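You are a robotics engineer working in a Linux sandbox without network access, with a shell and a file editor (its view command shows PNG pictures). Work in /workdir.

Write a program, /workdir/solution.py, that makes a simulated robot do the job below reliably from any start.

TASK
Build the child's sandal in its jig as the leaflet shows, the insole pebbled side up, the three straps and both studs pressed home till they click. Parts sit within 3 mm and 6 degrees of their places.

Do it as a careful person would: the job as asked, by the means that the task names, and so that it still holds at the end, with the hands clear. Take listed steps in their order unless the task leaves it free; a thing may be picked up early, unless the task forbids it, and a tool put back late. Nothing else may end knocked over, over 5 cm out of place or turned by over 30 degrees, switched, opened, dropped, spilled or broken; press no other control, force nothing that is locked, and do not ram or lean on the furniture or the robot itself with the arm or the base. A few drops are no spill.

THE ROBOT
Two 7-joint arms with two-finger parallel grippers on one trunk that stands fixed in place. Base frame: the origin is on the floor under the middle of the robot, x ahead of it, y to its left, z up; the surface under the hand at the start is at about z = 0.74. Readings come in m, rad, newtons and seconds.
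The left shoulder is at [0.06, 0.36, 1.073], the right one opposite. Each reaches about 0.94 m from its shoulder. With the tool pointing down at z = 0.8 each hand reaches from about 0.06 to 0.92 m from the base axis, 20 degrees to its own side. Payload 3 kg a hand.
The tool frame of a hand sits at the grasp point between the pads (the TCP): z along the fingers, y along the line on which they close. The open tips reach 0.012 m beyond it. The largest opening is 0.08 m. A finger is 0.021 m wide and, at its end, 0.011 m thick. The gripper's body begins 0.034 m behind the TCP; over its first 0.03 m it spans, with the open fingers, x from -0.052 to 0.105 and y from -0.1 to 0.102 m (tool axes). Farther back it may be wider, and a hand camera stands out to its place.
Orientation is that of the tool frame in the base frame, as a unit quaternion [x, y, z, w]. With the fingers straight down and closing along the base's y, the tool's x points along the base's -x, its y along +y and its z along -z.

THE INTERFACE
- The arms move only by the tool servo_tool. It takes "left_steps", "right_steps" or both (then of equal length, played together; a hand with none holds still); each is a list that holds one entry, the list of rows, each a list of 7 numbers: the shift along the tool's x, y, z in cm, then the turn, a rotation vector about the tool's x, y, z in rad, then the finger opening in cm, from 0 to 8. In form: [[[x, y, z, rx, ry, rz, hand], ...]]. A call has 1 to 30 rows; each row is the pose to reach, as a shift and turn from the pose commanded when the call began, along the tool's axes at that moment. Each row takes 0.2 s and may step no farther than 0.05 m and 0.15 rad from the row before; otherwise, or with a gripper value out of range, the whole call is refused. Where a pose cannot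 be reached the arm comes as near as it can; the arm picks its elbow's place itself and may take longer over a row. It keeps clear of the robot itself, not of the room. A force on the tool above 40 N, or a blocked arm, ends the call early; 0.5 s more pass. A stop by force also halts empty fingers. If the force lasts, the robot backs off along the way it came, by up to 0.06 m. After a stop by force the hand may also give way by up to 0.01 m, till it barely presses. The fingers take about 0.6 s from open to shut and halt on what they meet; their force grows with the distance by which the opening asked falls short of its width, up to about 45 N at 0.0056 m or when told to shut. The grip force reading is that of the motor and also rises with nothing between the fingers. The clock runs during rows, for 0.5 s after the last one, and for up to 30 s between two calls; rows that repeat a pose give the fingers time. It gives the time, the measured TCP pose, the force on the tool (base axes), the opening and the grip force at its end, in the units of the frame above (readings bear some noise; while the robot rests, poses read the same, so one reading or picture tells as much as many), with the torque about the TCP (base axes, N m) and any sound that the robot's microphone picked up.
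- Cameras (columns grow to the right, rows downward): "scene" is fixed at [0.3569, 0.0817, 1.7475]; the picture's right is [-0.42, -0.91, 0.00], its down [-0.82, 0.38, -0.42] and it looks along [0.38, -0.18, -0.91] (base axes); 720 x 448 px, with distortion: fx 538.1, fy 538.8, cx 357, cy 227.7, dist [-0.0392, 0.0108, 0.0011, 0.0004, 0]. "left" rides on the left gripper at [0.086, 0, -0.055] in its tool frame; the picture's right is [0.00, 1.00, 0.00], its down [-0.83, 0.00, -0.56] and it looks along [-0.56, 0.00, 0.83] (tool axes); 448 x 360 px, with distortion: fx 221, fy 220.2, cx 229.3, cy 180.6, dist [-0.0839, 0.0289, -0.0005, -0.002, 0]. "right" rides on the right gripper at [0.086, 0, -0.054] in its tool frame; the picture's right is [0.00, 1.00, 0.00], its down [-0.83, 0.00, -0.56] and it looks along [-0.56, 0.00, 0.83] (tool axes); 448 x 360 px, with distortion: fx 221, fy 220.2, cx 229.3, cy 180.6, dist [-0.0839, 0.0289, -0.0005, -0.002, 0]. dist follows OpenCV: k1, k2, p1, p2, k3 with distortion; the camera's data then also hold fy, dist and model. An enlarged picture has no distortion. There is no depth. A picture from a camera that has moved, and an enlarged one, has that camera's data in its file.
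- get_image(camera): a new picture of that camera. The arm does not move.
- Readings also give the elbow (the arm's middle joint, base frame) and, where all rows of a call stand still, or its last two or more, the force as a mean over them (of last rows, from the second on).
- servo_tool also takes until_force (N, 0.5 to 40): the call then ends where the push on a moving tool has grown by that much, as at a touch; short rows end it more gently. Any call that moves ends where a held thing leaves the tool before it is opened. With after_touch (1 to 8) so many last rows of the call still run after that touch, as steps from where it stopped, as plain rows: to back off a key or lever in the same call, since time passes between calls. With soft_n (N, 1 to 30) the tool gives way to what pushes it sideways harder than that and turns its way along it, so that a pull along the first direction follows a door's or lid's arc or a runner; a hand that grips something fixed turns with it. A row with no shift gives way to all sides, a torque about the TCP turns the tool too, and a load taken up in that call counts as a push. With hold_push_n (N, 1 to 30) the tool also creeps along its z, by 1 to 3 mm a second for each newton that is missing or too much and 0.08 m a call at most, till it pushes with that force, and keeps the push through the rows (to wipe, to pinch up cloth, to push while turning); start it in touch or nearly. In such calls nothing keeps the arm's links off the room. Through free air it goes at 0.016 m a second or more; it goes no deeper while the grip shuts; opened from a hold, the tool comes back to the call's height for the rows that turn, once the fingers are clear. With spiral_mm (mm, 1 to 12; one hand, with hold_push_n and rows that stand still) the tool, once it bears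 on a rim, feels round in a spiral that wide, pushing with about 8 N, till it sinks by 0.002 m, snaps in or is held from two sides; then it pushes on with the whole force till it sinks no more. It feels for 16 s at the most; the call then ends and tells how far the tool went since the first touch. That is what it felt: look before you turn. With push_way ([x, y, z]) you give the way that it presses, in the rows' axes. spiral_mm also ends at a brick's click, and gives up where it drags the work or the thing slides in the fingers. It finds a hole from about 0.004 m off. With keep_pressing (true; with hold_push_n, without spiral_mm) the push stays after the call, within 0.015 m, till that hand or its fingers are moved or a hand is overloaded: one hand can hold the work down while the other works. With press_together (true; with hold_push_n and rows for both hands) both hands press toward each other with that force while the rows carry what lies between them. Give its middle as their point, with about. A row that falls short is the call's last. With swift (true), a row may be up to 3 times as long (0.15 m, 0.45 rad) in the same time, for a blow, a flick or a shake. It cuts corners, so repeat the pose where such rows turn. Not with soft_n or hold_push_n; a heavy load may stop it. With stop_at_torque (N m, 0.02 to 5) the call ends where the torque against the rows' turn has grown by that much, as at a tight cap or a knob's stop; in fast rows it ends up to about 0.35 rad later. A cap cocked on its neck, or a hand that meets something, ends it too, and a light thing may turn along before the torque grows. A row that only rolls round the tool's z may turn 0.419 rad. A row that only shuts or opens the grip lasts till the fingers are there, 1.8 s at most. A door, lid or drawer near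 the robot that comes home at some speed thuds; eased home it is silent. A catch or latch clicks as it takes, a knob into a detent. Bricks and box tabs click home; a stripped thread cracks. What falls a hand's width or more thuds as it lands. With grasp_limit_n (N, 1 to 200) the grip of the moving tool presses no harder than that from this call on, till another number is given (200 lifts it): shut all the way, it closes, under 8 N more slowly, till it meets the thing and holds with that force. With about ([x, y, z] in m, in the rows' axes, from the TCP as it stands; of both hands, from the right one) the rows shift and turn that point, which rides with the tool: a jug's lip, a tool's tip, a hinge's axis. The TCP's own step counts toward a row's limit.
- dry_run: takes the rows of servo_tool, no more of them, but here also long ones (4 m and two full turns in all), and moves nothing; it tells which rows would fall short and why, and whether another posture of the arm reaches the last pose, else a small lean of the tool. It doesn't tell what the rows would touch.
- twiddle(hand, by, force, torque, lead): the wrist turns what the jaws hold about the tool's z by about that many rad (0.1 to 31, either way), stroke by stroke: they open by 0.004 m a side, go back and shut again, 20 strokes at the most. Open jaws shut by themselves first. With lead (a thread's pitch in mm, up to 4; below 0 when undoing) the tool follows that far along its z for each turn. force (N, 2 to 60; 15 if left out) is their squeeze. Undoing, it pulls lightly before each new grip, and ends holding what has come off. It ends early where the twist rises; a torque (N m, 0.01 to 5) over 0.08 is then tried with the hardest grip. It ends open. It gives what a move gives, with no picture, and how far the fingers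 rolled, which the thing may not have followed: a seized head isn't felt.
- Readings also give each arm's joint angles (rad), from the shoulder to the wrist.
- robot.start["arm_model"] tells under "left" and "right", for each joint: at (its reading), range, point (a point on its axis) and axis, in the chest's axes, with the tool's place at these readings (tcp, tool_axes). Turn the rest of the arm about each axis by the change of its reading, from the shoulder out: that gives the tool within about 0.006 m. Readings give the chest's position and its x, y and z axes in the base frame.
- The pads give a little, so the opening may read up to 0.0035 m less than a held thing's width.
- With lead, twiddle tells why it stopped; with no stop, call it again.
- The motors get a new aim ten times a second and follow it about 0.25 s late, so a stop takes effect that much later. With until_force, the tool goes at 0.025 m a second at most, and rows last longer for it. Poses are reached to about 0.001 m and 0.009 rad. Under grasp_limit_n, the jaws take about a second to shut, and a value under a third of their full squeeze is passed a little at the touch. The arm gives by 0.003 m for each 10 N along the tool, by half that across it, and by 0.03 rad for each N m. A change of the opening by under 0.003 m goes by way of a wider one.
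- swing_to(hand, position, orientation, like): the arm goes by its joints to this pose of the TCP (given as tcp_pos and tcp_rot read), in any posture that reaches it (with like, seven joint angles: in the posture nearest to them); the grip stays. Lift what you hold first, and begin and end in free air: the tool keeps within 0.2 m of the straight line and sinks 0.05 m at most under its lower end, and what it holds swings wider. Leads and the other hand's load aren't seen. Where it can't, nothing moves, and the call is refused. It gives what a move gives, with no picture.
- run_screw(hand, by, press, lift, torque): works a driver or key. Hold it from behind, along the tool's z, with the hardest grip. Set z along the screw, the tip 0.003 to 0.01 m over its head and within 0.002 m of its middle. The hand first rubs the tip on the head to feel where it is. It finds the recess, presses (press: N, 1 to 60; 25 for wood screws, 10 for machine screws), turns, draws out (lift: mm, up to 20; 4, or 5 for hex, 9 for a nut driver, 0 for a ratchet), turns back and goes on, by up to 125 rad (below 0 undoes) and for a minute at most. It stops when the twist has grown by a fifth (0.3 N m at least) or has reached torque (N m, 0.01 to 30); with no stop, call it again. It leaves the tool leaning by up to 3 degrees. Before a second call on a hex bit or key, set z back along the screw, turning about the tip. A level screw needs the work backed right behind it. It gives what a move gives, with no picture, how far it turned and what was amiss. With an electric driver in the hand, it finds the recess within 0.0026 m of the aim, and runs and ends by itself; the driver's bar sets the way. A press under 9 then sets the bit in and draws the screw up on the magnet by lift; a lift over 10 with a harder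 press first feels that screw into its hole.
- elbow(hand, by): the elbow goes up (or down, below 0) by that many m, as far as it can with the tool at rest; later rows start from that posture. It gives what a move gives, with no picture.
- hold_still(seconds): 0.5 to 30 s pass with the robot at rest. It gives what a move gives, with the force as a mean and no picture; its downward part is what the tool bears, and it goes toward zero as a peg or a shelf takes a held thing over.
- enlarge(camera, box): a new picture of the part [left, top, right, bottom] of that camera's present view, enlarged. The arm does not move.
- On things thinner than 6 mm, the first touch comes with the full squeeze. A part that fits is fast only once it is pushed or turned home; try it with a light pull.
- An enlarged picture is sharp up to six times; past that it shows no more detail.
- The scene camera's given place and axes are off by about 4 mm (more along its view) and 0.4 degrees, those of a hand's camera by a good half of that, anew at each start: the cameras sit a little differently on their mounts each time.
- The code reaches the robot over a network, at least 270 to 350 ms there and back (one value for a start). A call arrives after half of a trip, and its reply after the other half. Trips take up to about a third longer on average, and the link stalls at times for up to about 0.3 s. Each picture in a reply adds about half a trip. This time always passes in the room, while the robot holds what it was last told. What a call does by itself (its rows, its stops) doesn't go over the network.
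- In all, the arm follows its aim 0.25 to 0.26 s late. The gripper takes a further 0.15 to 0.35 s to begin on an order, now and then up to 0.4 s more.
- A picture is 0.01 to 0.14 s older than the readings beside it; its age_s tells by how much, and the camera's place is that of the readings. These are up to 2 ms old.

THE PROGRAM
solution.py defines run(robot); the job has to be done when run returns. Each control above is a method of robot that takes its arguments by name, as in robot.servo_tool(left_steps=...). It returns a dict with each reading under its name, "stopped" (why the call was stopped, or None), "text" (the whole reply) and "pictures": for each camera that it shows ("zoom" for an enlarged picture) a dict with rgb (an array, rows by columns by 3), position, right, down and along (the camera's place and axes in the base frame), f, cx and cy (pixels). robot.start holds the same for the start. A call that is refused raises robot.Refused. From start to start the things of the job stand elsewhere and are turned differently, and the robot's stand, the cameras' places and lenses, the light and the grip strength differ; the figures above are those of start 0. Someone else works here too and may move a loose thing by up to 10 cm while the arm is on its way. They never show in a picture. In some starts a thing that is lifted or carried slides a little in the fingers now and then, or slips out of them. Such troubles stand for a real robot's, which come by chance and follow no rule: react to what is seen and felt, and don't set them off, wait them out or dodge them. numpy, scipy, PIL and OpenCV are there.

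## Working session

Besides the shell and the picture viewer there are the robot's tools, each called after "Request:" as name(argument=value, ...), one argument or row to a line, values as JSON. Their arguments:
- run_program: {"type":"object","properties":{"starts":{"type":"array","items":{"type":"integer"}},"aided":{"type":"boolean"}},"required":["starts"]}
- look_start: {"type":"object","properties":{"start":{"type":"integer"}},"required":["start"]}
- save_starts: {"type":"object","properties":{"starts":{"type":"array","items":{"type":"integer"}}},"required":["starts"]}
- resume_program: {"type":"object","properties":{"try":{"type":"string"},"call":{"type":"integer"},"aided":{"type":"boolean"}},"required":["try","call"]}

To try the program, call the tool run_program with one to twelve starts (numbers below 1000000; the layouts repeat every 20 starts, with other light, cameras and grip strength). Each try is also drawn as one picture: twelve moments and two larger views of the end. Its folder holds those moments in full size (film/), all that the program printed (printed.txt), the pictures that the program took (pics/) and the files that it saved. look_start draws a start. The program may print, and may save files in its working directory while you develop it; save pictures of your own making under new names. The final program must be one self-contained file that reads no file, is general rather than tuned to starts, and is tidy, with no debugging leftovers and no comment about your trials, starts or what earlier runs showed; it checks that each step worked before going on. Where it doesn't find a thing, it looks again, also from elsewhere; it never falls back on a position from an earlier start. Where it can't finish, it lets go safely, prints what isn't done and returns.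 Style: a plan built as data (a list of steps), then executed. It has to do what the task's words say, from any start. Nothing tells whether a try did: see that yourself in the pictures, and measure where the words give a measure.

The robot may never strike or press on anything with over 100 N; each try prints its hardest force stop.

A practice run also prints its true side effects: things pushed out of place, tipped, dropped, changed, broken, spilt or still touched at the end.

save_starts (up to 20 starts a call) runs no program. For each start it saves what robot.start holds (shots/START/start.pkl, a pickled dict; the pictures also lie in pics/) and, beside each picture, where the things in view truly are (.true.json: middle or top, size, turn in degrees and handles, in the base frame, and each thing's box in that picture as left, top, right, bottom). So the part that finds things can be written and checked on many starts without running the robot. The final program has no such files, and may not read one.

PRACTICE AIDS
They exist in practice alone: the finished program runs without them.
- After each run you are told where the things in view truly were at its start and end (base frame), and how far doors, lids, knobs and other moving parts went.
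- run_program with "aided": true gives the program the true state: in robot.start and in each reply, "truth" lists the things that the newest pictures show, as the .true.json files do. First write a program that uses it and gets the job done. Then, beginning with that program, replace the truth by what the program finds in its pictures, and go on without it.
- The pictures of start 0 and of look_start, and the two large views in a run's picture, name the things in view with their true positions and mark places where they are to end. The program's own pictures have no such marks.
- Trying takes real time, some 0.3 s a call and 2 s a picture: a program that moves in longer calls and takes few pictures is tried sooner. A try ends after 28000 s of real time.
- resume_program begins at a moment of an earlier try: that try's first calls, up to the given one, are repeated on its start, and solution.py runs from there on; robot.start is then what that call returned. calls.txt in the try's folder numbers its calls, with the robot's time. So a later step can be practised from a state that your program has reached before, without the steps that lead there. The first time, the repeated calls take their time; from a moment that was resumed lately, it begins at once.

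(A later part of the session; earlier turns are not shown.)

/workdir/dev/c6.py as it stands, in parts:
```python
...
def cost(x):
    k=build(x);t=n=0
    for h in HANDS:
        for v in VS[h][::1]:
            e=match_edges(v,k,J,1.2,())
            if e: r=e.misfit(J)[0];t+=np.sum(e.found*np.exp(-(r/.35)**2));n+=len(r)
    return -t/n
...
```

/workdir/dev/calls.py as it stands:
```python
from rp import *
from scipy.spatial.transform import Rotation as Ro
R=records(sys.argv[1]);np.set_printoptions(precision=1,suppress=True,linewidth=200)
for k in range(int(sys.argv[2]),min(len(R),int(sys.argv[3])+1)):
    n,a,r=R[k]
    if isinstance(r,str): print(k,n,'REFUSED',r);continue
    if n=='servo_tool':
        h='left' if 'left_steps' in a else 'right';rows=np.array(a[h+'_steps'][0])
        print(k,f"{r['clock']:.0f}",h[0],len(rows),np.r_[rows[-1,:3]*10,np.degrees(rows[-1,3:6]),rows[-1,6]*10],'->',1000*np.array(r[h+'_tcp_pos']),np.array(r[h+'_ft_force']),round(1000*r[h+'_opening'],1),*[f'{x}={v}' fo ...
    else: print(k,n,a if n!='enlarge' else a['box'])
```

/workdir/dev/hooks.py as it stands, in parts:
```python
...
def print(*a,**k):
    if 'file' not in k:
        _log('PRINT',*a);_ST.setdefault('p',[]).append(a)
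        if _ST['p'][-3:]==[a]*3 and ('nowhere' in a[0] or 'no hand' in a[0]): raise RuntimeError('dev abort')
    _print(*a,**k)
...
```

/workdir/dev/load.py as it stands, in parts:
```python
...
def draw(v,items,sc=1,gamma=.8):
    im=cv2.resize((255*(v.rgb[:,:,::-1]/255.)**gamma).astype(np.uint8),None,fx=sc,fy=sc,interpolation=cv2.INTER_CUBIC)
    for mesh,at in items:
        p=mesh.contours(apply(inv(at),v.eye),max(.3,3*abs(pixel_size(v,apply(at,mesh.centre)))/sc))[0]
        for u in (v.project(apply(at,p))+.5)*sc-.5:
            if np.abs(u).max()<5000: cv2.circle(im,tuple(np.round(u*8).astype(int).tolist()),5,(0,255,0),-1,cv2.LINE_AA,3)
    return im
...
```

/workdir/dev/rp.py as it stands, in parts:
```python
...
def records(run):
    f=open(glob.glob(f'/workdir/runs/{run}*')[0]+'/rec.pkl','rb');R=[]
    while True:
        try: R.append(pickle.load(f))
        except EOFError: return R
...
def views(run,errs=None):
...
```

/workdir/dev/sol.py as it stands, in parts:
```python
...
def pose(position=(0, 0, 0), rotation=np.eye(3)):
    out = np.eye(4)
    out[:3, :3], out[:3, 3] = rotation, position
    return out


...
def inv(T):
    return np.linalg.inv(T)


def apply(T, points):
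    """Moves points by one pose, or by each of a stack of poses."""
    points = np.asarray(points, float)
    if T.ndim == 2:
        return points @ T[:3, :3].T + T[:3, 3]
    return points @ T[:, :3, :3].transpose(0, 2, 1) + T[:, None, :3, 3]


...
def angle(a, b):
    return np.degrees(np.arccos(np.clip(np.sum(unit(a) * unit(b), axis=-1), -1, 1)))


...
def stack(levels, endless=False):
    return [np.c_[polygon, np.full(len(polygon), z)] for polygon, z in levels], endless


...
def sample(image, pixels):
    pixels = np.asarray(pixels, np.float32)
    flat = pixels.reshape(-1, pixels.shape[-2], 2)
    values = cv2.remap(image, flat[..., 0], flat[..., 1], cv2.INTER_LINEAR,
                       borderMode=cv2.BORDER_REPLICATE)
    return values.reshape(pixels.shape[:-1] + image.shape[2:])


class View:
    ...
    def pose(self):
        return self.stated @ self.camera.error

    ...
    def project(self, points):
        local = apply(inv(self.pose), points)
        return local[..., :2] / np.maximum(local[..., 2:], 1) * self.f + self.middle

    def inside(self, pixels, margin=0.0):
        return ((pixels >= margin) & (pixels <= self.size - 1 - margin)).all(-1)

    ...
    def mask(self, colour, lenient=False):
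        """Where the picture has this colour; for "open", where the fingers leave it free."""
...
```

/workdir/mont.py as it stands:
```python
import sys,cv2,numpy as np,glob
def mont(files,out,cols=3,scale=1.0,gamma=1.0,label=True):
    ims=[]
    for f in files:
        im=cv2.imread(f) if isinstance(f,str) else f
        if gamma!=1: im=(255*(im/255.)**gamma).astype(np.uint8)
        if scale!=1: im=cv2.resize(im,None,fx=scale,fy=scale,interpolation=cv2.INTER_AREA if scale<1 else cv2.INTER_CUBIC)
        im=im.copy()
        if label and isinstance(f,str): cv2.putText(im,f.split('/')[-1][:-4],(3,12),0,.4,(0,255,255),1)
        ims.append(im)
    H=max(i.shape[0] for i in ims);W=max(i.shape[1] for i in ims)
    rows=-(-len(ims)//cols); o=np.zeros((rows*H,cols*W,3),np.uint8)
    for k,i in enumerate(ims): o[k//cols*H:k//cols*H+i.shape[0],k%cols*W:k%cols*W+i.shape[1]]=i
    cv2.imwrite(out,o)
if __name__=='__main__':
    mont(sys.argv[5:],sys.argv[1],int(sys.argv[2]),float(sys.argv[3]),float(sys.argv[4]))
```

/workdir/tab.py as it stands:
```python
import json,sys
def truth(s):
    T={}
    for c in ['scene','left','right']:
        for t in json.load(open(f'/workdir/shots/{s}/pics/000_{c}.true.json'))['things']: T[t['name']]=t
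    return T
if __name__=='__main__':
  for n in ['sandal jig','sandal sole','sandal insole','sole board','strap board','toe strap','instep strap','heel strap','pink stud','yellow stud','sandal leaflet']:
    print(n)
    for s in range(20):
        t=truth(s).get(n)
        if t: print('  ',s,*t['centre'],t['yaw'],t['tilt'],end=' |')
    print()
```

Request:
run_program(
  starts=[2,9,12,16,4,15],
  aided=true,
)

```text
start 2: the program ran to its end; ended at 1787 s after 809 calls; force stops 0; side effects: sa strap heel on the floor; picture: runs/024_start2/film.png
truly, at the start (base frame, m): sandal jig middle [0.665, 0.015, 0.751], turned -90.0 degrees; sandal sole middle [0.702, 0.18, 0.769], turned -86.0 degrees; heel ring middle [0.56, -0.295, 0.76], turned -90.0 degrees; heel core middle [0.55, -0.235, 0.76], turned -90.0 degrees; shank middle [0.64, -0.295, 0.76], turned -90.0 degrees; ball cushion middle [0.717, -0.29, 0.76], turned -90.0 degrees; sandal insole middle [0.693, 0.304, 0.762], turned -86.0 degrees; toe strap middle [0.492, -0.248, 0.766], turned -93.0 degrees; instep strap middle [0.629, -0.388, 0.774], turned -15.0 degrees; heel strap middle [0.586, -0.155, 0.779], turned -90.0 degrees; pink stud middle [0.707, -0.228, 0.754], turned -151.0 degrees; yellow stud middle [0.788, -0.362, 0.746], turned 105.0 degrees; strap board middle [0.665, -0.205, 0.766], turned -90.0 degrees; sole board middle [0.698, 0.24, 0.749], turned -86.0 degrees; yellow duster middle [0.651, -0.574, 0.754]
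truly, at the end (base frame, m): sandal jig middle [0.665, 0.015, 0.751], turned -90.0 degrees; sandal sole middle [0.665, 0.015, 0.763], turned -90.0 degrees; heel ring middle [0.56, -0.294, 0.76], turned -90.0 degrees; heel core middle [0.55, -0.234, 0.76], turned -90.0 degrees; shank middle [0.64, -0.269, 0.752], turned 90.0 degrees; ball cushion middle [0.717, -0.29, 0.76], turned -90.0 degrees; sandal insole middle [0.693, 0.304, 0.762], turned -86.0 degrees; toe strap middle [0.676, 0.464, 0.75], turned 55.0 degrees; instep strap middle [0.653, -0.563, 0.762], turned 54.0 degrees; heel strap middle [0.704, 0.245, 0.012], turned -57.0 degrees; pink stud middle [0.707, -0.228, 0.754], turned -151.0 degrees; yellow stud middle [0.788, -0.362, 0.746], turned 105.0 degrees; yellow-banded insole pair middle [0.544, 0.62, 0.749], turned -177.0 degrees; green-banded insole pair middle [0.638, 0.62, 0.749], turned 178.0 degrees; yellow duster middle [0.65, -0.577, 0.752]; orange-banded insole pair middle [0.732, 0.62, 0.749], turned -178.0 degrees
toe strap: the fingers did not close on the toe strap; looking again.
toe strap: the toe strap met something on its way down; looking again.
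toe strap: the toe strap is nowhere in sight; looking again.
toe strap: the toe strap is nowhere in sight; looking again.
instep strap: the instep strap is nowhere in sight; looking again.
instep strap: the instep strap is nowhere in sight; looking again.
heel strap: the heel strap is nowhere in sight; looking again.
heel strap: the heel strap is nowhere in sight; looking again.
done: ['sole']

start 9: the program ran to its end; ended at 1379 s after 636 calls; force stops 0; side effects: sa strap instep on the floor; picture: runs/024_start9/film.png
truly, at the start (base frame, m): sandal jig middle [0.715, -0.085, 0.751], turned -90.0 degrees; sandal sole middle [0.741, 0.098, 0.769], turned -95.0 degrees; heel ring middle [0.61, -0.395, 0.76], turned -90.0 degrees; heel core middle [0.6, -0.335, 0.76], turned -90.0 degrees; shank middle [0.69, -0.395, 0.76], turned -90.0 degrees; ball cushion middle [0.767, -0.39, 0.76], turned -90.0 degrees; sandal insole middle [0.675, 0.209, 0.762], turned -86.0 degrees; toe strap middle [0.722, -0.199, 0.774], turned 17.0 degrees; instep strap middle [0.744, -0.279, 0.782], turned -139.0 degrees; heel strap middle [0.614, -0.215, 0.766], turned 95.0 degrees; pink stud middle [0.634, -0.459, 0.746], turned -151.0 degrees; yellow stud middle [0.809, -0.32, 0.754], turned -5.0 degrees; strap board middle [0.715, -0.305, 0.766], turned -90.0 degrees; sole board middle [0.679, 0.145, 0.749], turned -86.0 degrees; yellow duster middle [0.701, -0.674, 0.754]
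truly, at the end (base frame, m): sandal jig middle [0.715, -0.085, 0.751], turned -90.0 degrees; sandal sole middle [0.715, -0.086, 0.763], turned -90.0 degrees; heel ring middle [0.61, -0.395, 0.76], turned -90.0 degrees; heel core middle [0.6, -0.335, 0.76], turned -90.0 degrees; shank middle [0.69, -0.395, 0.76], turned -90.0 degrees; ball cushion middle [0.767, -0.39, 0.76], turned -90.0 degrees; sandal insole middle [0.675, 0.208, 0.762], turned -86.0 degrees; toe strap middle [0.729, -0.152, 0.762], turned -1.0 degrees; instep strap middle [0.296, -1.448, 0.012], turned 34.0 degrees; heel strap middle [0.636, -0.085, 0.791], turned -90.0 degrees; pink stud middle [0.634, -0.459, 0.746], turned -151.0 degrees; yellow stud middle [0.809, -0.32, 0.754], turned -5.0 degrees; yellow-banded insole pair middle [0.594, 0.52, 0.749], turned -177.0 degrees; green-banded insole pair middle [0.688, 0.52, 0.749], turned 178.0 degrees; yellow duster middle [0.701, -0.674, 0.754]
truly, parts that move: sample box right inner wall turns from 90 (shut) to 0 (open) degrees: 0 at the start, 0 to 0 on the way, 0 at the end; sample box front wall turns from 90 (shut) to 0 (open) degrees: -0 at the start, -0 to -0 on the way, -0 at the end; sample box right front ear turns from 90 (shut) to 0 (open) degrees: -0 at the start, -0 to -0 on the way, -0 at the end
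toe strap: the toe strap is nowhere in sight; looking again.
toe strap: the toe strap is nowhere in sight; looking again.
instep strap: the instep strap is nowhere in sight; looking again.
instep strap: the instep strap is nowhere in sight; looking again.
done: ['sole', 'heel strap']

start 12: the program ran to its end; ended at 2048 s after 956 calls; force stops 0; side effects: none; picture: runs/024_start12/film.png
truly, at the start (base frame, m): sandal jig middle [0.615, -0.035, 0.751], turned -90.0 degrees; sandal sole middle [0.654, 0.123, 0.769], turned -92.0 degrees; heel ring middle [0.506, -0.342, 0.76], turned -90.0 degrees; heel core middle [0.496, -0.282, 0.76], turned -90.0 degrees; shank middle [0.586, -0.342, 0.76], turned -90.0 degrees; ball cushion middle [0.663, -0.338, 0.76], turned -90.0 degrees; sandal insole middle [0.657, 0.248, 0.762], turned -92.0 degrees; toe strap middle [0.651, -0.225, 0.774], turned -66.0 degrees; instep strap middle [0.733, -0.419, 0.774], turned -176.0 degrees; heel strap middle [0.502, -0.426, 0.752], turned 112.0 degrees; pink stud middle [0.58, -0.216, 0.754], turned 101.0 degrees; yellow stud middle [0.767, -0.323, 0.752], turned -175.0 degrees; strap board middle [0.611, -0.252, 0.766], turned -90.0 degrees; yellow duster middle [0.601, -0.624, 0.754]; sole board middle [0.655, 0.184, 0.749], turned -92.0 degrees; green buffing cloth middle [0.765, -0.632, 0.762]
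truly, at the end (base frame, m): sandal jig middle [0.615, -0.035, 0.751], turned -90.0 degrees; sandal sole middle [0.614, -0.036, 0.763], turned -90.0 degrees; heel ring middle [0.509, -0.339, 0.76], turned -89.0 degrees; heel core middle [0.498, -0.279, 0.76], turned -89.0 degrees; shank middle [0.589, -0.338, 0.76], turned -89.0 degrees; ball cushion middle [0.666, -0.327, 0.76], turned -88.0 degrees; sandal insole middle [0.659, 0.246, 0.762], turned -92.0 degrees; toe strap middle [0.623, 0.502, 0.768], turned 122.0 degrees; instep strap middle [0.575, -0.538, 0.752], turned 42.0 degrees; heel strap middle [0.535, -0.035, 0.791], turned -90.0 degrees; pink stud middle [0.581, -0.212, 0.754], turned 102.0 degrees; yellow stud middle [0.788, -0.307, 0.746], turned -168.0 degrees; yellow-banded insole pair middle [0.494, 0.57, 0.749], turned -177.0 degrees; green-banded insole pair middle [0.588, 0.57, 0.749], turned 178.0 degrees; yellow duster middle [0.601, -0.625, 0.753]; sample box right inner wall middle [0.589, 0.753, 0.741], turned to 0.0 degrees (shut 90.0, open 0.0)
truly, parts that move: sample box right inner wall turns from 90 (shut) to 0 (open) degrees: 0 at the start, 0 to 0 on the way, 0 at the end
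toe strap: the toe strap is nowhere in sight; looking again.
toe strap: the toe strap is nowhere in sight; looking again.
instep strap: the instep strap has slid too far in the fingers; looking again.
instep strap: the instep strap has slid too far in the fingers; looking again.
done: ['sole', 'heel strap']

start 16: the program ran to its end; ended at 1775 s after 812 calls; force stops 0; side effects: none; picture: runs/024_start16/film.png
truly, at the start (base frame, m): sandal jig middle [0.715, 0.065, 0.751], turned -90.0 degrees; sandal sole middle [0.721, 0.234, 0.769], turned -88.0 degrees; heel ring middle [0.61, -0.245, 0.76], turned -90.0 degrees; heel core middle [0.6, -0.185, 0.76], turned -90.0 degrees; shank middle [0.69, -0.245, 0.76], turned -90.0 degrees; ball cushion middle [0.767, -0.24, 0.76], turned -90.0 degrees; sandal insole middle [0.715, 0.359, 0.762], turned -88.0 degrees; toe strap middle [0.587, -0.101, 0.774], turned 119.0 degrees; instep strap middle [0.742, -0.054, 0.782], turned -150.0 degrees; heel strap middle [0.67, -0.187, 0.76], turned -72.0 degrees; pink stud middle [0.9, -0.226, 0.746], turned 134.0 degrees; yellow stud middle [0.86, -0.302, 0.746], turned -137.0 degrees; sole board middle [0.718, 0.295, 0.749], turned -88.0 degrees; strap board middle [0.715, -0.155, 0.766], turned -90.0 degrees; yellow duster middle [0.701, -0.524, 0.754]; yellow-banded insole pair middle [0.594, 0.67, 0.749], turned -177.0 degrees
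truly, at the end (base frame, m): sandal jig middle [0.715, 0.065, 0.751], turned -90.0 degrees; sandal sole middle [0.714, 0.064, 0.763], turned -90.0 degrees; heel ring middle [0.611, -0.247, 0.76], turned -90.0 degrees; heel core middle [0.6, -0.187, 0.76], turned -90.0 degrees; shank middle [0.69, -0.246, 0.76], turned -90.0 degrees; ball cushion middle [0.767, -0.241, 0.76], turned -90.0 degrees; sandal insole middle [0.717, 0.358, 0.762], turned -88.0 degrees; toe strap middle [0.737, 0.155, 0.758], turned -173.0 degrees; instep strap middle [0.728, 0.067, 0.796], turned -90.0 degrees; heel strap middle [0.702, 0.475, 0.752], turned -45.0 degrees; pink stud middle [0.9, -0.226, 0.746], turned 134.0 degrees; yellow stud middle [0.86, -0.302, 0.746], turned -137.0 degrees; yellow-banded insole pair middle [0.594, 0.67, 0.749], turned -177.0 degrees; yellow duster middle [0.701, -0.524, 0.754]; green-banded insole pair middle [0.688, 0.67, 0.749], turned 178.0 degrees
truly, parts that move: sample box right inner wall turns from 90 (shut) to 0 (open) degrees: 0 at the start, 0 to 0 on the way, 0 at the end
toe strap: the toe strap has slid too far in the fingers; looking again.
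toe strap: the toe strap has slid too far in the fingers; looking again.
toe strap: the toe strap has slid too far in the fingers; looking again.
toe strap: the toe strap has slid too far in the fingers; looking again.
toe strap: the toe strap is nowhere in sight; looking again.
toe strap: the toe strap is nowhere in sight; looking again.
heel strap: the heel strap met something on its way down; looking again.
heel strap: the heel strap met something on its way down; looking again.
heel strap: the heel strap met something on its way down; looking again.
heel strap: the fingers met something by the heel strap; looking again.
heel strap: the fingers met something by the heel strap; looking again.
heel strap: the fingers met something by the heel strap; looking again.
heel strap: the fingers met something by the heel strap; looking again.
heel strap: the fingers met something by the heel strap; looking again.
heel strap: the fingers met something by the heel strap; looking again.
heel strap: the left hand was stopped (stopped (left hand): the held thing left the tool; the commanded pose is now the measured one); looking again.
done: ['sole', 'instep strap']

start 4: the program ran to its end; ended at 1692 s after 781 calls; force stops 0; side effects: sa strap instep on the floor; picture: runs/024_start4/film.png
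truly, at the start (base frame, m): sandal jig middle [0.665, 0.015, 0.751], turned -90.0 degrees; sandal sole middle [0.685, 0.179, 0.769], turned -91.0 degrees; heel ring middle [0.56, -0.295, 0.76], turned -90.0 degrees; heel core middle [0.55, -0.235, 0.76], turned -90.0 degrees; shank middle [0.64, -0.295, 0.76], turned -90.0 degrees; ball cushion middle [0.717, -0.29, 0.76], turned -90.0 degrees; sandal insole middle [0.688, 0.304, 0.762], turned -91.0 degrees; toe strap middle [0.922, -0.291, 0.766], turned 156.0 degrees; instep strap middle [0.689, -0.221, 0.782], turned 28.0 degrees; heel strap middle [0.581, -0.132, 0.778], turned -46.0 degrees; pink stud middle [0.521, -0.38, 0.746], turned 104.0 degrees; yellow stud middle [0.648, -0.349, 0.746], turned 119.0 degrees; strap board middle [0.665, -0.205, 0.766], turned -90.0 degrees; sole board middle [0.686, 0.239, 0.749], turned -91.0 degrees
truly, at the end (base frame, m): sandal jig middle [0.665, 0.015, 0.751], turned -90.0 degrees; sandal sole middle [0.665, 0.014, 0.763], turned -90.0 degrees; heel ring middle [0.56, -0.295, 0.76], turned -90.0 degrees; heel core middle [0.55, -0.235, 0.76], turned -90.0 degrees; shank middle [0.64, -0.295, 0.76], turned -90.0 degrees; sandal insole middle [0.688, 0.304, 0.762], turned -91.0 degrees; toe strap middle [0.893, -0.228, 0.75], turned -147.0 degrees; instep strap middle [0.011, 0.274, 0.029], turned 58.0 degrees; heel strap middle [0.586, 0.016, 0.791], turned -90.0 degrees; pink stud middle [0.521, -0.38, 0.746], turned 104.0 degrees; yellow stud middle [0.648, -0.349, 0.746], turned 119.0 degrees; yellow-banded insole pair middle [0.544, 0.62, 0.749], turned -177.0 degrees; yellow duster middle [0.651, -0.574, 0.754]; green-banded insole pair middle [0.638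, 0.62, 0.749], turned 178.0 degrees; orange-banded insole pair middle [0.732, 0.62, 0.749], turned -178.0 degrees; sample box right inner wall middle [0.639, 0.803, 0.741], turned to 0.0 degrees (shut 90.0, open 0.0)
truly, parts that move: sample box right inner wall turns from 90 (shut) to 0 (open) degrees: 0 at the start, 0 to 0 on the way, 0 at the end
toe strap: the toe strap is nowhere in sight; looking again.
toe strap: the toe strap is nowhere in sight; looking again.
instep strap: the left hand was stopped (stopped (left hand): the held thing left the tool; the commanded pose is now the measured one); looking again.
instep strap: the instep strap is nowhere in sight; looking again.
instep strap: the instep strap is nowhere in sight; looking again.
done: ['sole', 'heel strap']

start 15: the program ran to its end; ended at 2227 s after 993 calls; force stops 0; side effects: none; picture: runs/024_start15/film.png
truly, at the start (base frame, m): sandal jig middle [0.665, 0.015, 0.751], turned -90.0 degrees; sandal sole middle [0.645, 0.182, 0.769], turned -86.0 degrees; heel ring middle [0.574, -0.287, 0.76], turned -91.0 degrees; heel core middle [0.565, -0.227, 0.76], turned -91.0 degrees; shank middle [0.654, -0.288, 0.76], turned -91.0 degrees; ball cushion middle [0.731, -0.284, 0.76], turned -91.0 degrees; sandal insole middle [0.635, 0.307, 0.762], turned -86.0 degrees; toe strap middle [0.852, -0.223, 0.77], turned -177.0 degrees; instep strap middle [0.596, -0.378, 0.774], turned 140.0 degrees; heel strap middle [0.874, -0.293, 0.752], turned -119.0 degrees; pink stud middle [0.714, -0.223, 0.754], turned 35.0 degrees; yellow stud middle [0.641, -0.138, 0.754], turned 84.0 degrees; sole board middle [0.64, 0.243, 0.749], turned -86.0 degrees; strap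 board middle [0.68, -0.198, 0.766], turned -91.0 degrees
truly, at the end (base frame, m): sandal jig middle [0.665, 0.015, 0.751], turned -90.0 degrees; sandal sole middle [0.665, 0.014, 0.763], turned -90.0 degrees; heel ring middle [0.574, -0.285, 0.76], turned -91.0 degrees; heel core middle [0.566, -0.227, 0.76], turned -91.0 degrees; shank middle [0.656, -0.291, 0.76], turned -91.0 degrees; ball cushion middle [0.732, -0.285, 0.76], turned -91.0 degrees; sandal insole middle [0.635, 0.307, 0.762], turned -86.0 degrees; toe strap middle [0.533, 0.469, 0.75], turned -162.0 degrees; instep strap middle [0.638, -0.547, 0.764], turned 15.0 degrees; heel strap middle [0.586, 0.015, 0.791], turned -90.0 degrees; pink stud middle [0.715, -0.224, 0.754], turned 35.0 degrees; yellow stud middle [0.642, -0.138, 0.754], turned 84.0 degrees; yellow-banded insole pair middle [0.544, 0.62, 0.749], turned -177.0 degrees; yellow duster middle [0.648, -0.579, 0.752]; green-banded insole pair middle [0.638, 0.62, 0.749], turned 178.0 degrees; orange-banded insole pair middle [0.732, 0.62, 0.749], turned -178.0 degrees
toe strap: the toe strap has slid too far in the fingers; looking again.
toe strap: the toe strap has slid too far in the fingers; looking again.
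toe strap: the toe strap has slid too far in the fingers; looking again.
toe strap: the toe strap is nowhere in sight; looking again.
toe strap: the toe strap is nowhere in sight; looking again.
instep strap: the right hand was stopped (stopped (right hand): the held thing left the tool; the commanded pose is now the measured one); looking again.
instep strap: the instep strap slipped out of the fingers; looking again.
instep strap: the right hand was stopped (stopped in row 1 (right hand): the held thing left the tool; the commanded pose is now the measured one); looking again.
instep strap: the instep strap is nowhere in sight; looking again.
instep strap: the instep strap is nowhere in sight; looking again.
done: ['sole', 'heel strap']
```

```bash
cd /workdir && for s in 2 15; do echo == $s; awk '/DONE sole/{f=1} f' runs/024_start$s/dev.txt | grep -v -E "mouth|push |sight |hold|False" | cut -c1-140 | awk '/GAVE UP instep/{exit} 1' | head -75; done
```

```text
== 2
[88 156s] DONE sole
[92 163s] measure toe strap True (491.6,-247.2,762.5) y-3.3 t0.2 [0.88, 0.76] 0.55
[92 163s] plan toe strap left final w21.0 tilt 0/0 0.31
[99 178s] picked toe strap 20.50
[107 196s] TOPPLED toe strap -59.49 [613.7,-131.6,856.2]
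[116 211s] measure toe strap True (614.1,-131.8,758.4) y16.6 t89.4 [0.71, 0.76] 2.36
[120 224s] measure heel strap True (585.1,-153.9,779.1) y-0.4 t0.7 [0.87, 0.82] 0.59
[120 224s] plan heel strap left stage (543.3,445.2,769.3) y-0.4 t0.0 gap4.0 slack0.0 w65.8 tilt 1/0 8.91
[127 244s] picked heel strap 64.70
[131 249s] load shift [-0.3,-0.5,-0.2] rot [0.,0.,0.] open 64.70
[133 253s] load shift [-0.2,0.,0.1] rot [0.,0.,0.] open 64.70
[135 257s] felt 3.50 at [0.4,-0.3,2.5] [0.6,-0.2,0.3]
[144 272s] measure toe strap True (613.6,-131.9,758.1) y-4.9 t89.5 [0.75, 0.75] 1.17
[148 279s] measure sole True (663.9,15.5,762.7) y0.2 t0.1 [0.77, 0.79] 0.70
[148 279s] plan toe strap left stage (690.3,455.0,762.6) y52.4 t34.5 gap4.0 slack0.0 w3.6 tilt 10/46 9.51
[155 305s] PRINT toe strap: the fingers did not close on the toe strap; looking again.
[161 314s] measure toe strap True (643.8,-132.0,758.4) y-75.4 t89.6 [0.74, 0.66] 2.18
[165 322s] measure sole True (663.9,15.7,762.7) y0.2 t0.1 [0.78, 0.78] 0.67
[165 322s] plan toe strap left stage (690.3,455.0,762.6) y-81.1 t34.6 gap4.0 slack0.0 w3.6 tilt 10/45 9.58
[172 346s] picked toe strap 3.40
[177 359s] load shift [0.7,0.3,-0.5] rot [-0.2,0.1,-0.7] open 3.40
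[178 361s] felt 8 at [-0.2,-0.2,29.7] [-0.1,-0.5,0.7]
[178 361s] PRINT toe strap: the toe strap met something on its way down; looking again.
[184 379s] felt 3.50 at [-0.1,-0.3,2.3] [0.,0.2,-0.6]
[193 394s] measure toe strap True (643.6,-132.0,758.4) y16.4 t89.4 [0.77, 0.77] 1.05
[197 402s] measure sole True (664.0,15.7,763.0) y0.2 t0.3 [0.75, 0.71] 0.72
[197 402s] plan toe strap left stage (690.3,455.0,762.8) y145.5 t34.4 gap4.0 slack0.0 w3.6 tilt 4/51 9.88
[204 427s] picked toe strap 4.40
[209 438s] load shift [2.8,-0.4,0.9] rot [0.4,-0.,-3.6] open 4.40
[213 443s] load shift [1.1,-0.1,-1.2] rot [-1.2,-0.6,-1.3] open 4.40
[215 447s] felt 3.50 at [0.2,-0.,5.8] [0.2,-0.3,0.7]
[300 645s] PRINT toe strap: the toe strap is nowhere in sight; looking again.
[376 815s] PRINT toe strap: the toe strap is nowhere in sight; looking again.
[432 944s] PRINT toe strap: the toe strap is nowhere in sight; looking again.
[432 944s] GAVE UP toe strap dev abort
[437 958s] measure instep strap True (628.9,-388.3,770.8) y75.0 t0.1 [0.76, 0.77] 0.55
[437 958s] plan instep strap right final w24.0 tilt 0/0 0.33
[444 972s] picked instep strap 23.70
[449 983s] TOPPLED instep strap 51.11 [630.5,-353.1,843.2]
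[457 997s] measure instep strap True (658.4,-339.1,757.7) y87.7 t83.1 [0.82, 0.79] 2.24
[457 997s] plan instep strap right stage (541.5,-404.8,752.0) y-134.6 t90.0 gap4.0 slack0.0 w3.6 tilt 7/10 6.52
[465 1022s] picked instep strap 4.00
[469 1029s] load shift [-1.9,-0.6,-1.8] rot [-1.3,0.7,2.7] open 4.00
[471 1032s] load shift [-0.1,-0.,0.1] rot [-0.,-0.,0.] open 4.00
[473 1037s] felt 3.50 at [0.3,-0.,2.] [-0.8,0.1,-0.1]
[482 1051s] measure instep strap True (541.4,-404.7,752.3) y158.9 t89.7 [0.76, 0.8] 0.95
[486 1058s] measure sole True (664.2,15.1,763.0) y-0.1 t0.4 [0.81, 0.8] 0.67
[486 1058s] plan instep strap right stage (671.4,-415.0,770.6) y-45.0 t0.0 gap4.0 slack0.0 w3.6 tilt 30/60 6.66
[493 1082s] picked instep strap 4.80
[498 1093s] load shift [3.4,1.1,-3.1] rot [3.8,-1.5,2.5] open 4.80
[502 1099s] load shift [0.6,0.8,-0.4] rot [1.5,-0.3,2.8] open 4.80
[578 1273s] PRINT instep strap: the instep strap is nowhere in sight; looking again.
[622 1375s] PRINT instep strap: the instep strap is nowhere in sight; looking again.
[666 1474s] PRINT instep strap: the instep strap is nowhere in sight; looking again.
== 15
[89 165s] DONE sole
[94 176s] measure toe strap True (852.0,-223.0,766.3) y-86.7 t5.4 [0.9, 0.76] 1.41
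[94 176s] plan toe strap right final w21.0 tilt 15/20 0.24
[101 191s] picked toe strap 20.40
[103 193s] REFUSED swing_to it found no way there; nothing moved
[108 206s] TOPPLED toe strap 41.35 [745.3,-71.2,833.3]
[178 365s] measure toe strap True (767.0,-77.5,760.3) y80.7 t90.8 [0.75, 0.57] 2.26
[178 365s] plan toe strap left stage (538.6,454.9,750.5) y133.5 t90.0 gap4.0 slack0.0 w3.6 tilt 15/15 6.19
[187 395s] picked toe strap 3.40
[191 402s] load shift [1.3,-0.8,-0.2] rot [0.2,2.6,-2.] open 3.40
[193 405s] load shift [-0.2,-0.,0.1] rot [0.,-0.,-0.] open 3.40
[195 410s] felt 3.50 at [0.5,0.1,2.1] [0.3,-0.2,0.4]
[204 423s] measure toe strap True (539.2,453.9,750.3) y105.1 t89.0 [0.7, 0.62] 2.04
[208 432s] measure sole True (664.5,15.1,762.3) y0.3 t0.1 [0.67, 0.71] 0.71
[208 432s] plan toe strap left stage (538.6,454.9,762.8) y90.0 t0.0 gap4.0 slack0.0 w3.6 tilt 29/60 6.26
[215 455s] picked toe strap 3.90
[220 466s] load shift [3.,-0.5,-0.7] rot [-0.9,-3.8,-1.6] open 3.80
[220 466s] PRINT toe strap: the toe strap has slid too far in the fingers; looking again.
[226 483s] felt 3.50 at [0.4,-0.2,5.] [-0.3,0.4,0.4]
[235 498s] measure toe strap True (535.9,456.2,750.0) y97.5 t89.1 [0.72, 0.64] 0.91
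[239 506s] measure sole True (664.5,15.1,762.4) y0.3 t0.2 [0.69, 0.69] 0.70
[239 506s] plan toe strap left stage (538.6,454.9,762.8) y90.0 t0.0 gap4.0 slack0.0 w3.6 tilt 29/60 6.25
[246 528s] picked toe strap 3.80
[251 539s] load shift [0.4,-0.4,-2.2] rot [-1.2,-4.,-1.9] open 3.80
[251 539s] PRINT toe strap: the toe strap has slid too far in the fingers; looking again.
[257 557s] felt 3.50 at [0.7,0.4,3.2] [0.2,-0.4,0.1]
[266 572s] measure toe strap True (534.7,457.2,750.1) y100.6 t89.0 [0.73, 0.63] 0.98
[270 580s] measure sole True (664.3,15.0,762.3) y0.4 t0.2 [0.69, 0.68] 0.72
[270 580s] plan toe strap left stage (538.6,454.9,762.8) y90.0 t0.0 gap4.0 slack0.0 w3.6 tilt 29/60 6.45
[277 603s] picked toe strap 4.00
[282 614s] load shift [3.2,-0.4,-0.5] rot [-0.5,-2.8,-1.6] open 3.80
[282 614s] PRINT toe strap: the toe strap has slid too far in the fingers; looking again.
[288 631s] felt 3.50 at [-0.8,-0.4,4.3] [0.1,0.2,0.4]
[297 646s] measure toe strap True (530.7,458.9,749.8) y138.2 t88.9 [0.62, 0.59] 1.87
[301 655s] measure sole True (664.4,15.2,762.4) y0.4 t0.3 [0.65, 0.7] 0.71
[301 655s] plan toe strap left stage (538.6,454.9,762.8) y90.0 t0.0 gap4.0 slack0.0 w3.6 tilt 29/60 6.25
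[308 678s] picked toe strap 3.90
[313 689s] load shift [1.5,-0.1,-2.1] rot [-1.5,-2.3,-1.9] open 3.90
[315 692s] load shift [0.6,0.,-0.4] rot [-0.,-0.,0.] open 4.00
[317 696s] felt 3.50 at [0.4,-0.6,3.] [0.5,-0.5,0.8]
[386 854s] PRINT toe strap: the toe strap is nowhere in sight; looking again.
[434 968s] PRINT toe strap: the toe strap is nowhere in sight; looking again.
[494 1109s] PRINT toe strap: the toe strap is nowhere in sight; looking again.
[494 1109s] GAVE UP toe strap dev abort
[499 1122s] measure instep strap True (595.8,-377.6,770.6) y50.1 t0.1 [0.77, 0.72] 0.61
[499 1122s] plan instep strap right final w24.0 tilt 0/0 0.32
[506 1135s] picked instep strap 23.50
[511 1146s] TOPPLED instep strap 47.01 [612.6,-297.7,836.7]
[531 1188s] measure instep strap True (547.6,-382.1,751.2) y-26.2 t90.0 [0.82, 0.75] 1.17
[531 1188s] plan instep strap right stage (673.8,-404.6,752.0) y-45.0 t90.0 gap4.0 slack0.0 w3.6 tilt 0/0 9.23
[538 1213s] picked instep strap 3.80
[542 1219s] load shift [-0.4,0.1,-0.9] rot [0.,0.,0.] open 3.80
[544 1223s] load shift [-0.8,-0.4,0.9] rot [0.1,-0.,1.7] open 3.80
[546 1228s] felt 3.50 at [0.5,0.1,2.1] [-0.1,0.3,0.1]
[555 1241s] measure instep strap True (674.4,-405.1,751.5) y-102.5 t89.6 [0.86, 0.79] 0.97
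[559 1249s] measure sole True (665.1,15.3,762.4) y0.3 t0.1 [0.77, 0.75] 0.83
[559 1249s] plan instep strap right stage (543.7,-395.1,770.7) y-135.0 t0.0 gap4.0 slack0.0 w3.6 tilt 30/60 9.43
[566 1275s] picked instep strap 5.30
[571 1285s] load shift [3.6,-0.5,-2.9] rot [-1.3,0.,-0.5] open 5.40
[573 1288s] load shift [0.8,0.,-0.7] rot [0.,-0.,-0.] open 5.40
[574 1291s] felt 6 at [0.6,-0.6,1.2] [0.5,-0.5,0.2]
[583 1306s] measure instep strap True (519.6,-419.9,751.5) y96.3 t89.6 [0.76, 0.79] 1.97
[587 1315s] measure sole True (664.9,15.3,762.4) y0.3 t0.1 [0.79, 0.75] 0.76
[587 1315s] plan instep strap right stage (673.8,-404.6,770.6) y135.0 t0.0 gap4.0 slack0.0 w3.6 tilt 30/60 9.33
[594 1342s] picked instep strap 5.60
[599 1353s] load shift [3.,-0.4,-2.8] rot [1.1,-1.6,1.1] open 5.50
[601 1356s] load shift [0.6,0.1,-1.4] rot [1.1,-1.7,-0.2] open 5.50
[624 1407s] measure instep strap True (641.1,-552.8,776.2) y-71.3 t158.1 [0.7, 0.56] 2.00
[628 1417s] measure sole True (664.7,15.5,762.4) y0.3 t0.1 [0.78, 0.74] 0.70
[628 1417s] plan instep strap right stage (543.7,-395.1,752.0) y-149.4 t90.0 gap4.0 slack0.0 w3.6 tilt 53/25 9.03
[636 1445s] picked instep strap 3.50
[638 1452s] STOP stopped (right hand): the held thing left the tool; the commanded pose is now the measured one
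[638 1452s] PRINT instep strap: the right hand was stopped (stopped (right hand): the held thing left the tool; the commanded pose is now th
[648 1476s] measure instep strap True (603.3,-394.9,751.5) y-125.8 t89.8 [0.79, 0.75] 1.93
[652 1485s] measure sole True (664.8,15.2,762.4) y0.3 t0.0 [0.78, 0.76] 0.67
```

```bash
cd /workdir/dev && export OMP_NUM_THREADS=1 OPENBLAS_NUM_THREADS=1 && python3 calls.py 024_start2 488 510 | cut -c1-200; python3 - <<'E'
from load import *
from rp import *
V,c=views('024_start2');W,c=views('024_start15')
mont([draw(v,[]) for v in (V[490],V[498],V[502],V[213],W[571],W[601],W[315],W[220])],'../pics/m.png',4,.9)
E
```

```text
488 1072 r 2 [ 0.   0.   0.  -0.   0.   0.  11.6] -> [ 518.9 -373.6  840.3] [-0.5 -1.  -1.4] 11.0 
489 enlarge [10, 0, 313, 243]
490 1076 r 14 [34.5 -0.9 60.6 -0.   0.   0.  11.6] -> [ 519.3 -373.9  770.2] [0.4 0.6 0.1] 11.0 until_force=8 
491 1078 r 8 [ 5.9  0.  10.4 -0.  -0.  -0.  11.6] -> [ 519.1 -373.8  758.8] [-0.4  0.   0.1] 11.0 until_force=5 
492 1080 r 2 [ 0.  0.  0. -0. -0. -0.  0.] -> [ 519.  -373.8  758.9] [-0.1 -1.2  0.2] 4.9 grasp_limit_n=40 
493 1082 r 4 [ -7.4   0.2 -13.   -0.   -0.   -0.    0. ] -> [ 519.  -374.   773.4] [ 0.6 -0.2  0.4] 4.8 
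494 1083 r 3 [-35.8   0.8 -62.7  -0.    0.   -0.    0. ] -> [ 518.4 -373.3  843.8] [ 0.3 -0.3  0.1] 4.8 
495 swing_to {'hand': 'right', 'like': [-0.025675646859610726, 0.5291100517462285, 0.01872011369216217, 2.208818629998172, -2.1214553662674636, 0.8003761304816589, -0.40640570513496055], 'position': [
496 hold_still {'seconds': 0.5}
497 1093 r 9 [-36.   -0.1  20.7   0.   -0.   -0.    0. ] -> [ 639.6 -437.   809.9] [ 0.3 -0.9  0.6] 4.8 until_force=10 
498 enlarge [0, 7, 438, 360]
499 swing_to {'hand': 'right', 'like': [0.002275928673988993, 0.5476659943000941, 0.018519824954937057, 2.1957959451107136, -2.030809304258781, 0.8642278590702217, -0.49343614722193685], 'position': [
500 hold_still {'seconds': 0.5}
501 1099 r 7 [-28.1  -2.3  15.2   0.    0.   -0.    0. ] -> [ 640.6 -436.6  776.2] [ 0.4 -0.7  0.1] 4.8 until_force=8 
502 enlarge [0, 0, 448, 360]
503 1101 r 2 [-2.6 -0.2  1.4  0.   0.  -0.   0. ] -> [ 640.5 -436.6  774. ] [ 0.4 -0.5 -0.6] 4.8 until_force=6 
504 1104 r 11 [-5.3 -0.4  2.8  0.  -0.  -0.   0. ] -> [ 640.8 -436.9  768. ] [ 0.3 -0.8 -0.9] 4.8 until_force=3.5 
505 1105 r 1 [ 0.4  0.  -0.2  0.  -0.  -0.   0. ] -> [ 640.9 -437.   768.1] [0.6 0.1 0.7] 4.8 
506 1107 r 2 [-0. -0.  0.  0. -0. -0. 10.] -> [ 640.3 -436.8  767.8] [-1.  -0.4  0.4] 10.2 
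507 1110 r 10 [  7.    0.6 -28.8   0.   -0.   -0.   10. ] -> [ 625.8 -420.3  787.7] [-0.5  0.   0.4] 10.3 
508 1111 r 3 [ 53.2   4.4 -28.7   0.   -0.   -0.   10. ] -> [ 625.6 -420.3  848.5] [ 0.  -0.4 -0.4] 10.3 
509 swing_to {'hand': 'right', 'like': [-0.15303412234367078, 0.45109277773861944, 0.016814993708324726, 1.8805141432293917, -0.010130937296672825, 0.8099948836374573, -2.22500964390712], 'position': 
510 1117 r 2 [ 0.  0.  0. -0.  0.  0. 80.] -> [ 689.1 -447.   909.7] [0.7 0.4 0.1] 79.4 Traceback (most recent call last):
  File "<stdin>", line 4, in <module>
KeyError: 490
```

View /workdir/pics/m.png

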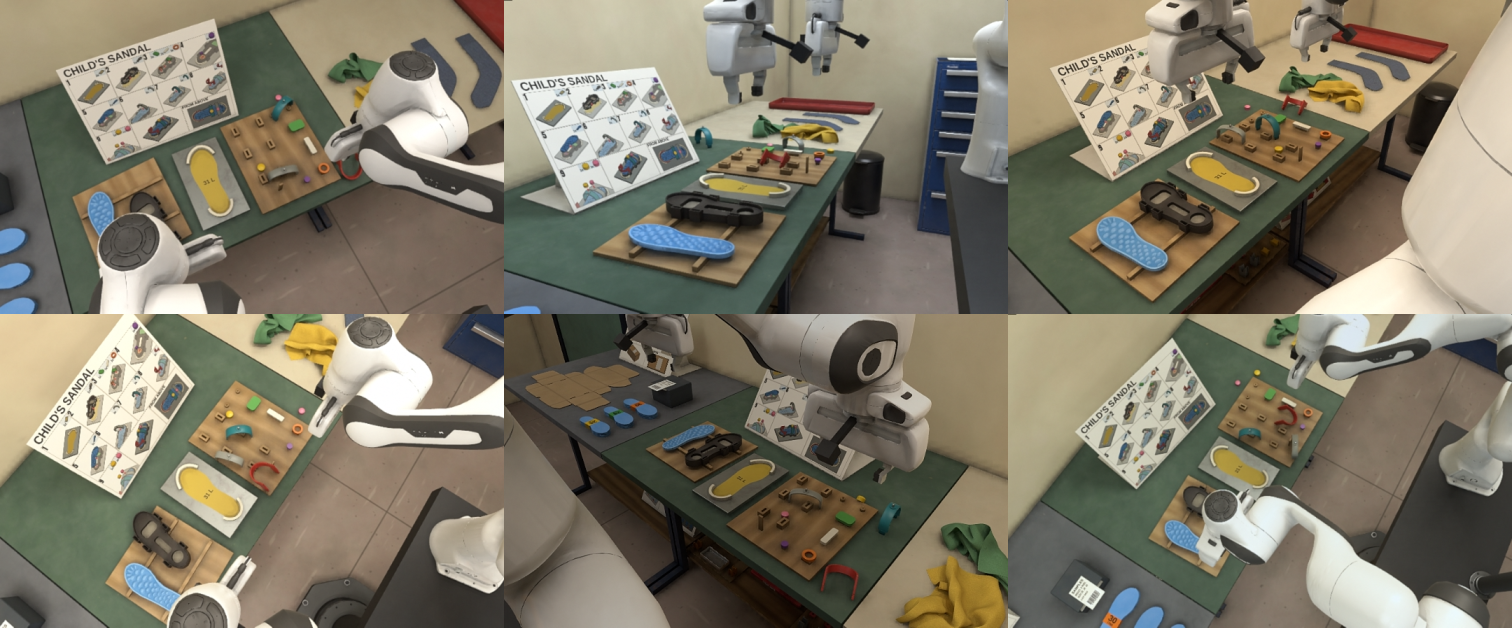

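```bash
cd /workdir/dev && export OMP_NUM_THREADS=1 OPENBLAS_NUM_THREADS=1 && python3 - <<'E' && echo ok
from load import *
from rp import *
R=records('024_start2');print([(k,list(R[k][2]['pictures'])) for k in range(502,512)])
V,c=views('024_start2');W,c=views('024_start15')
mont([draw(v,[]) for v in (V[489],V[498],V[502],V[213],W[571],W[601],W[315],W[220])],'../pics/m.png',4,.9)
E
```

```text
[(502, ['zoom']), (503, []), (504, []), (505, []), (506, []), (507, []), (508, []), (509, []), (510, []), (511, ['zoom'])]
ok
```

View /workdir/pics/m.png

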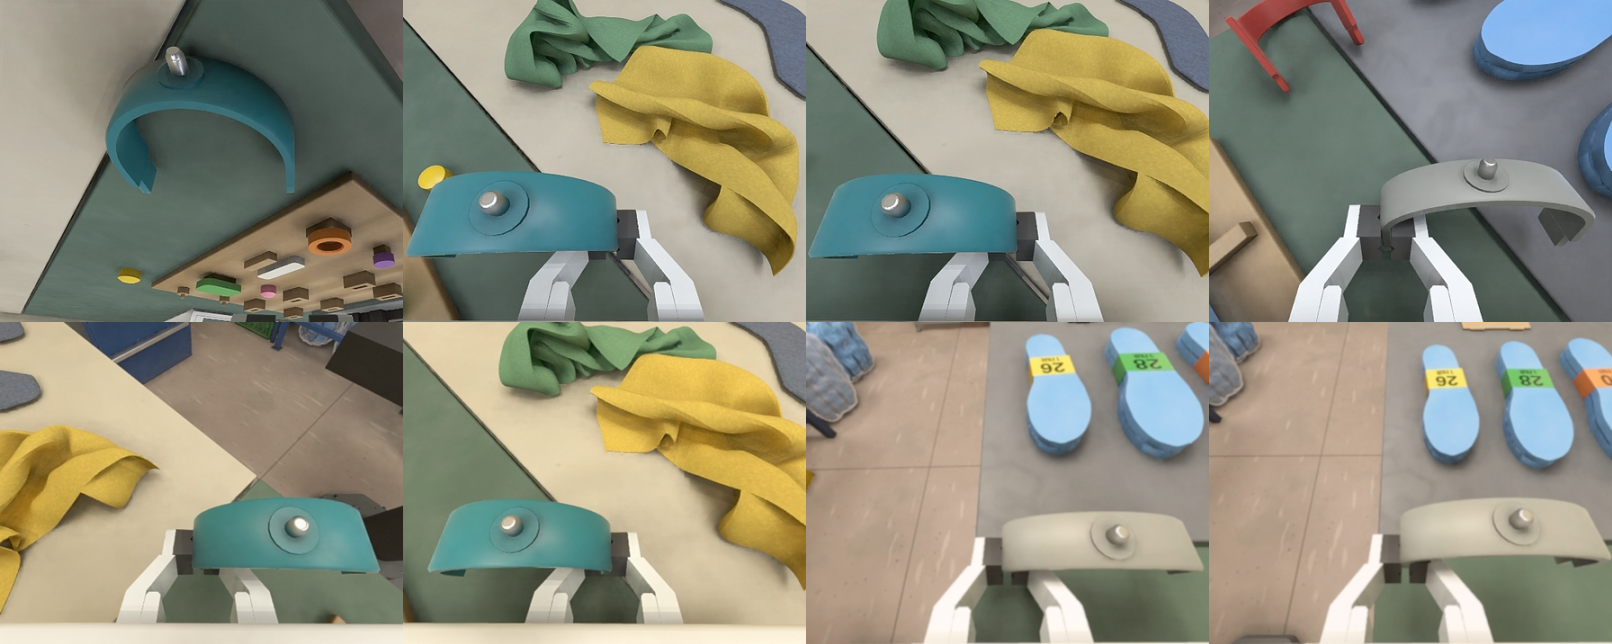

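```bash
cd /workdir/dev && export OMP_NUM_THREADS=1 OPENBLAS_NUM_THREADS=1 && python3 - <<'E' && echo ok
from load import *
from rp import *
ims=[]
for run,s in (('024_start2',2),('024_start15',15),('024_start16',16)):
    V,c=views(run);j=1000*np.array(truth(s)['sandal jig']['centre'])
    g=np.stack(np.meshgrid(j[0]+np.arange(330,-240,-1.5),j[1]+np.arange(700,-700,-1.),[740.],indexing='ij'),-1)[:,:,0]
    best=np.full(g.shape[:2],1e9);im=np.zeros(g.shape,np.uint8)
    for k,v in V.items():
        if angle(v.pose[:3,2],-Z)>50: continue
        px=v.project(g);ok=(sample(v.mask('open'),px)>.99)&v.inside(px,3)
        d=g-v.eye;cost=np.linalg.norm(d,axis=-1)**3/d[...,2]**2/v.f**.3
        m=ok&(cost<best)&(apply(inv(v.pose),g)[...,2]>30);im[m]=sample(v.rgb,px)[m];best[m]=cost[m]
    im=im[...,::-1].copy()
    for y in range(-600,601,100): cv2.line(im,(700-y,0),(700-y,12),(0,0,255));cv2.putText(im,str(y),(690-y,26),0,.4,(0,0,255))
    for x in range(-200,301,100): r=int((330-x)/1.5);cv2.line(im,(0,r),(12,r),(0,0,255));cv2.putText(im,str(x),(14,r+4),0,.4,(0,0,255))
    ims.append(im)
cv2.imwrite('../pics/m.png',np.vstack(ims))
E
```

```text
ok
```

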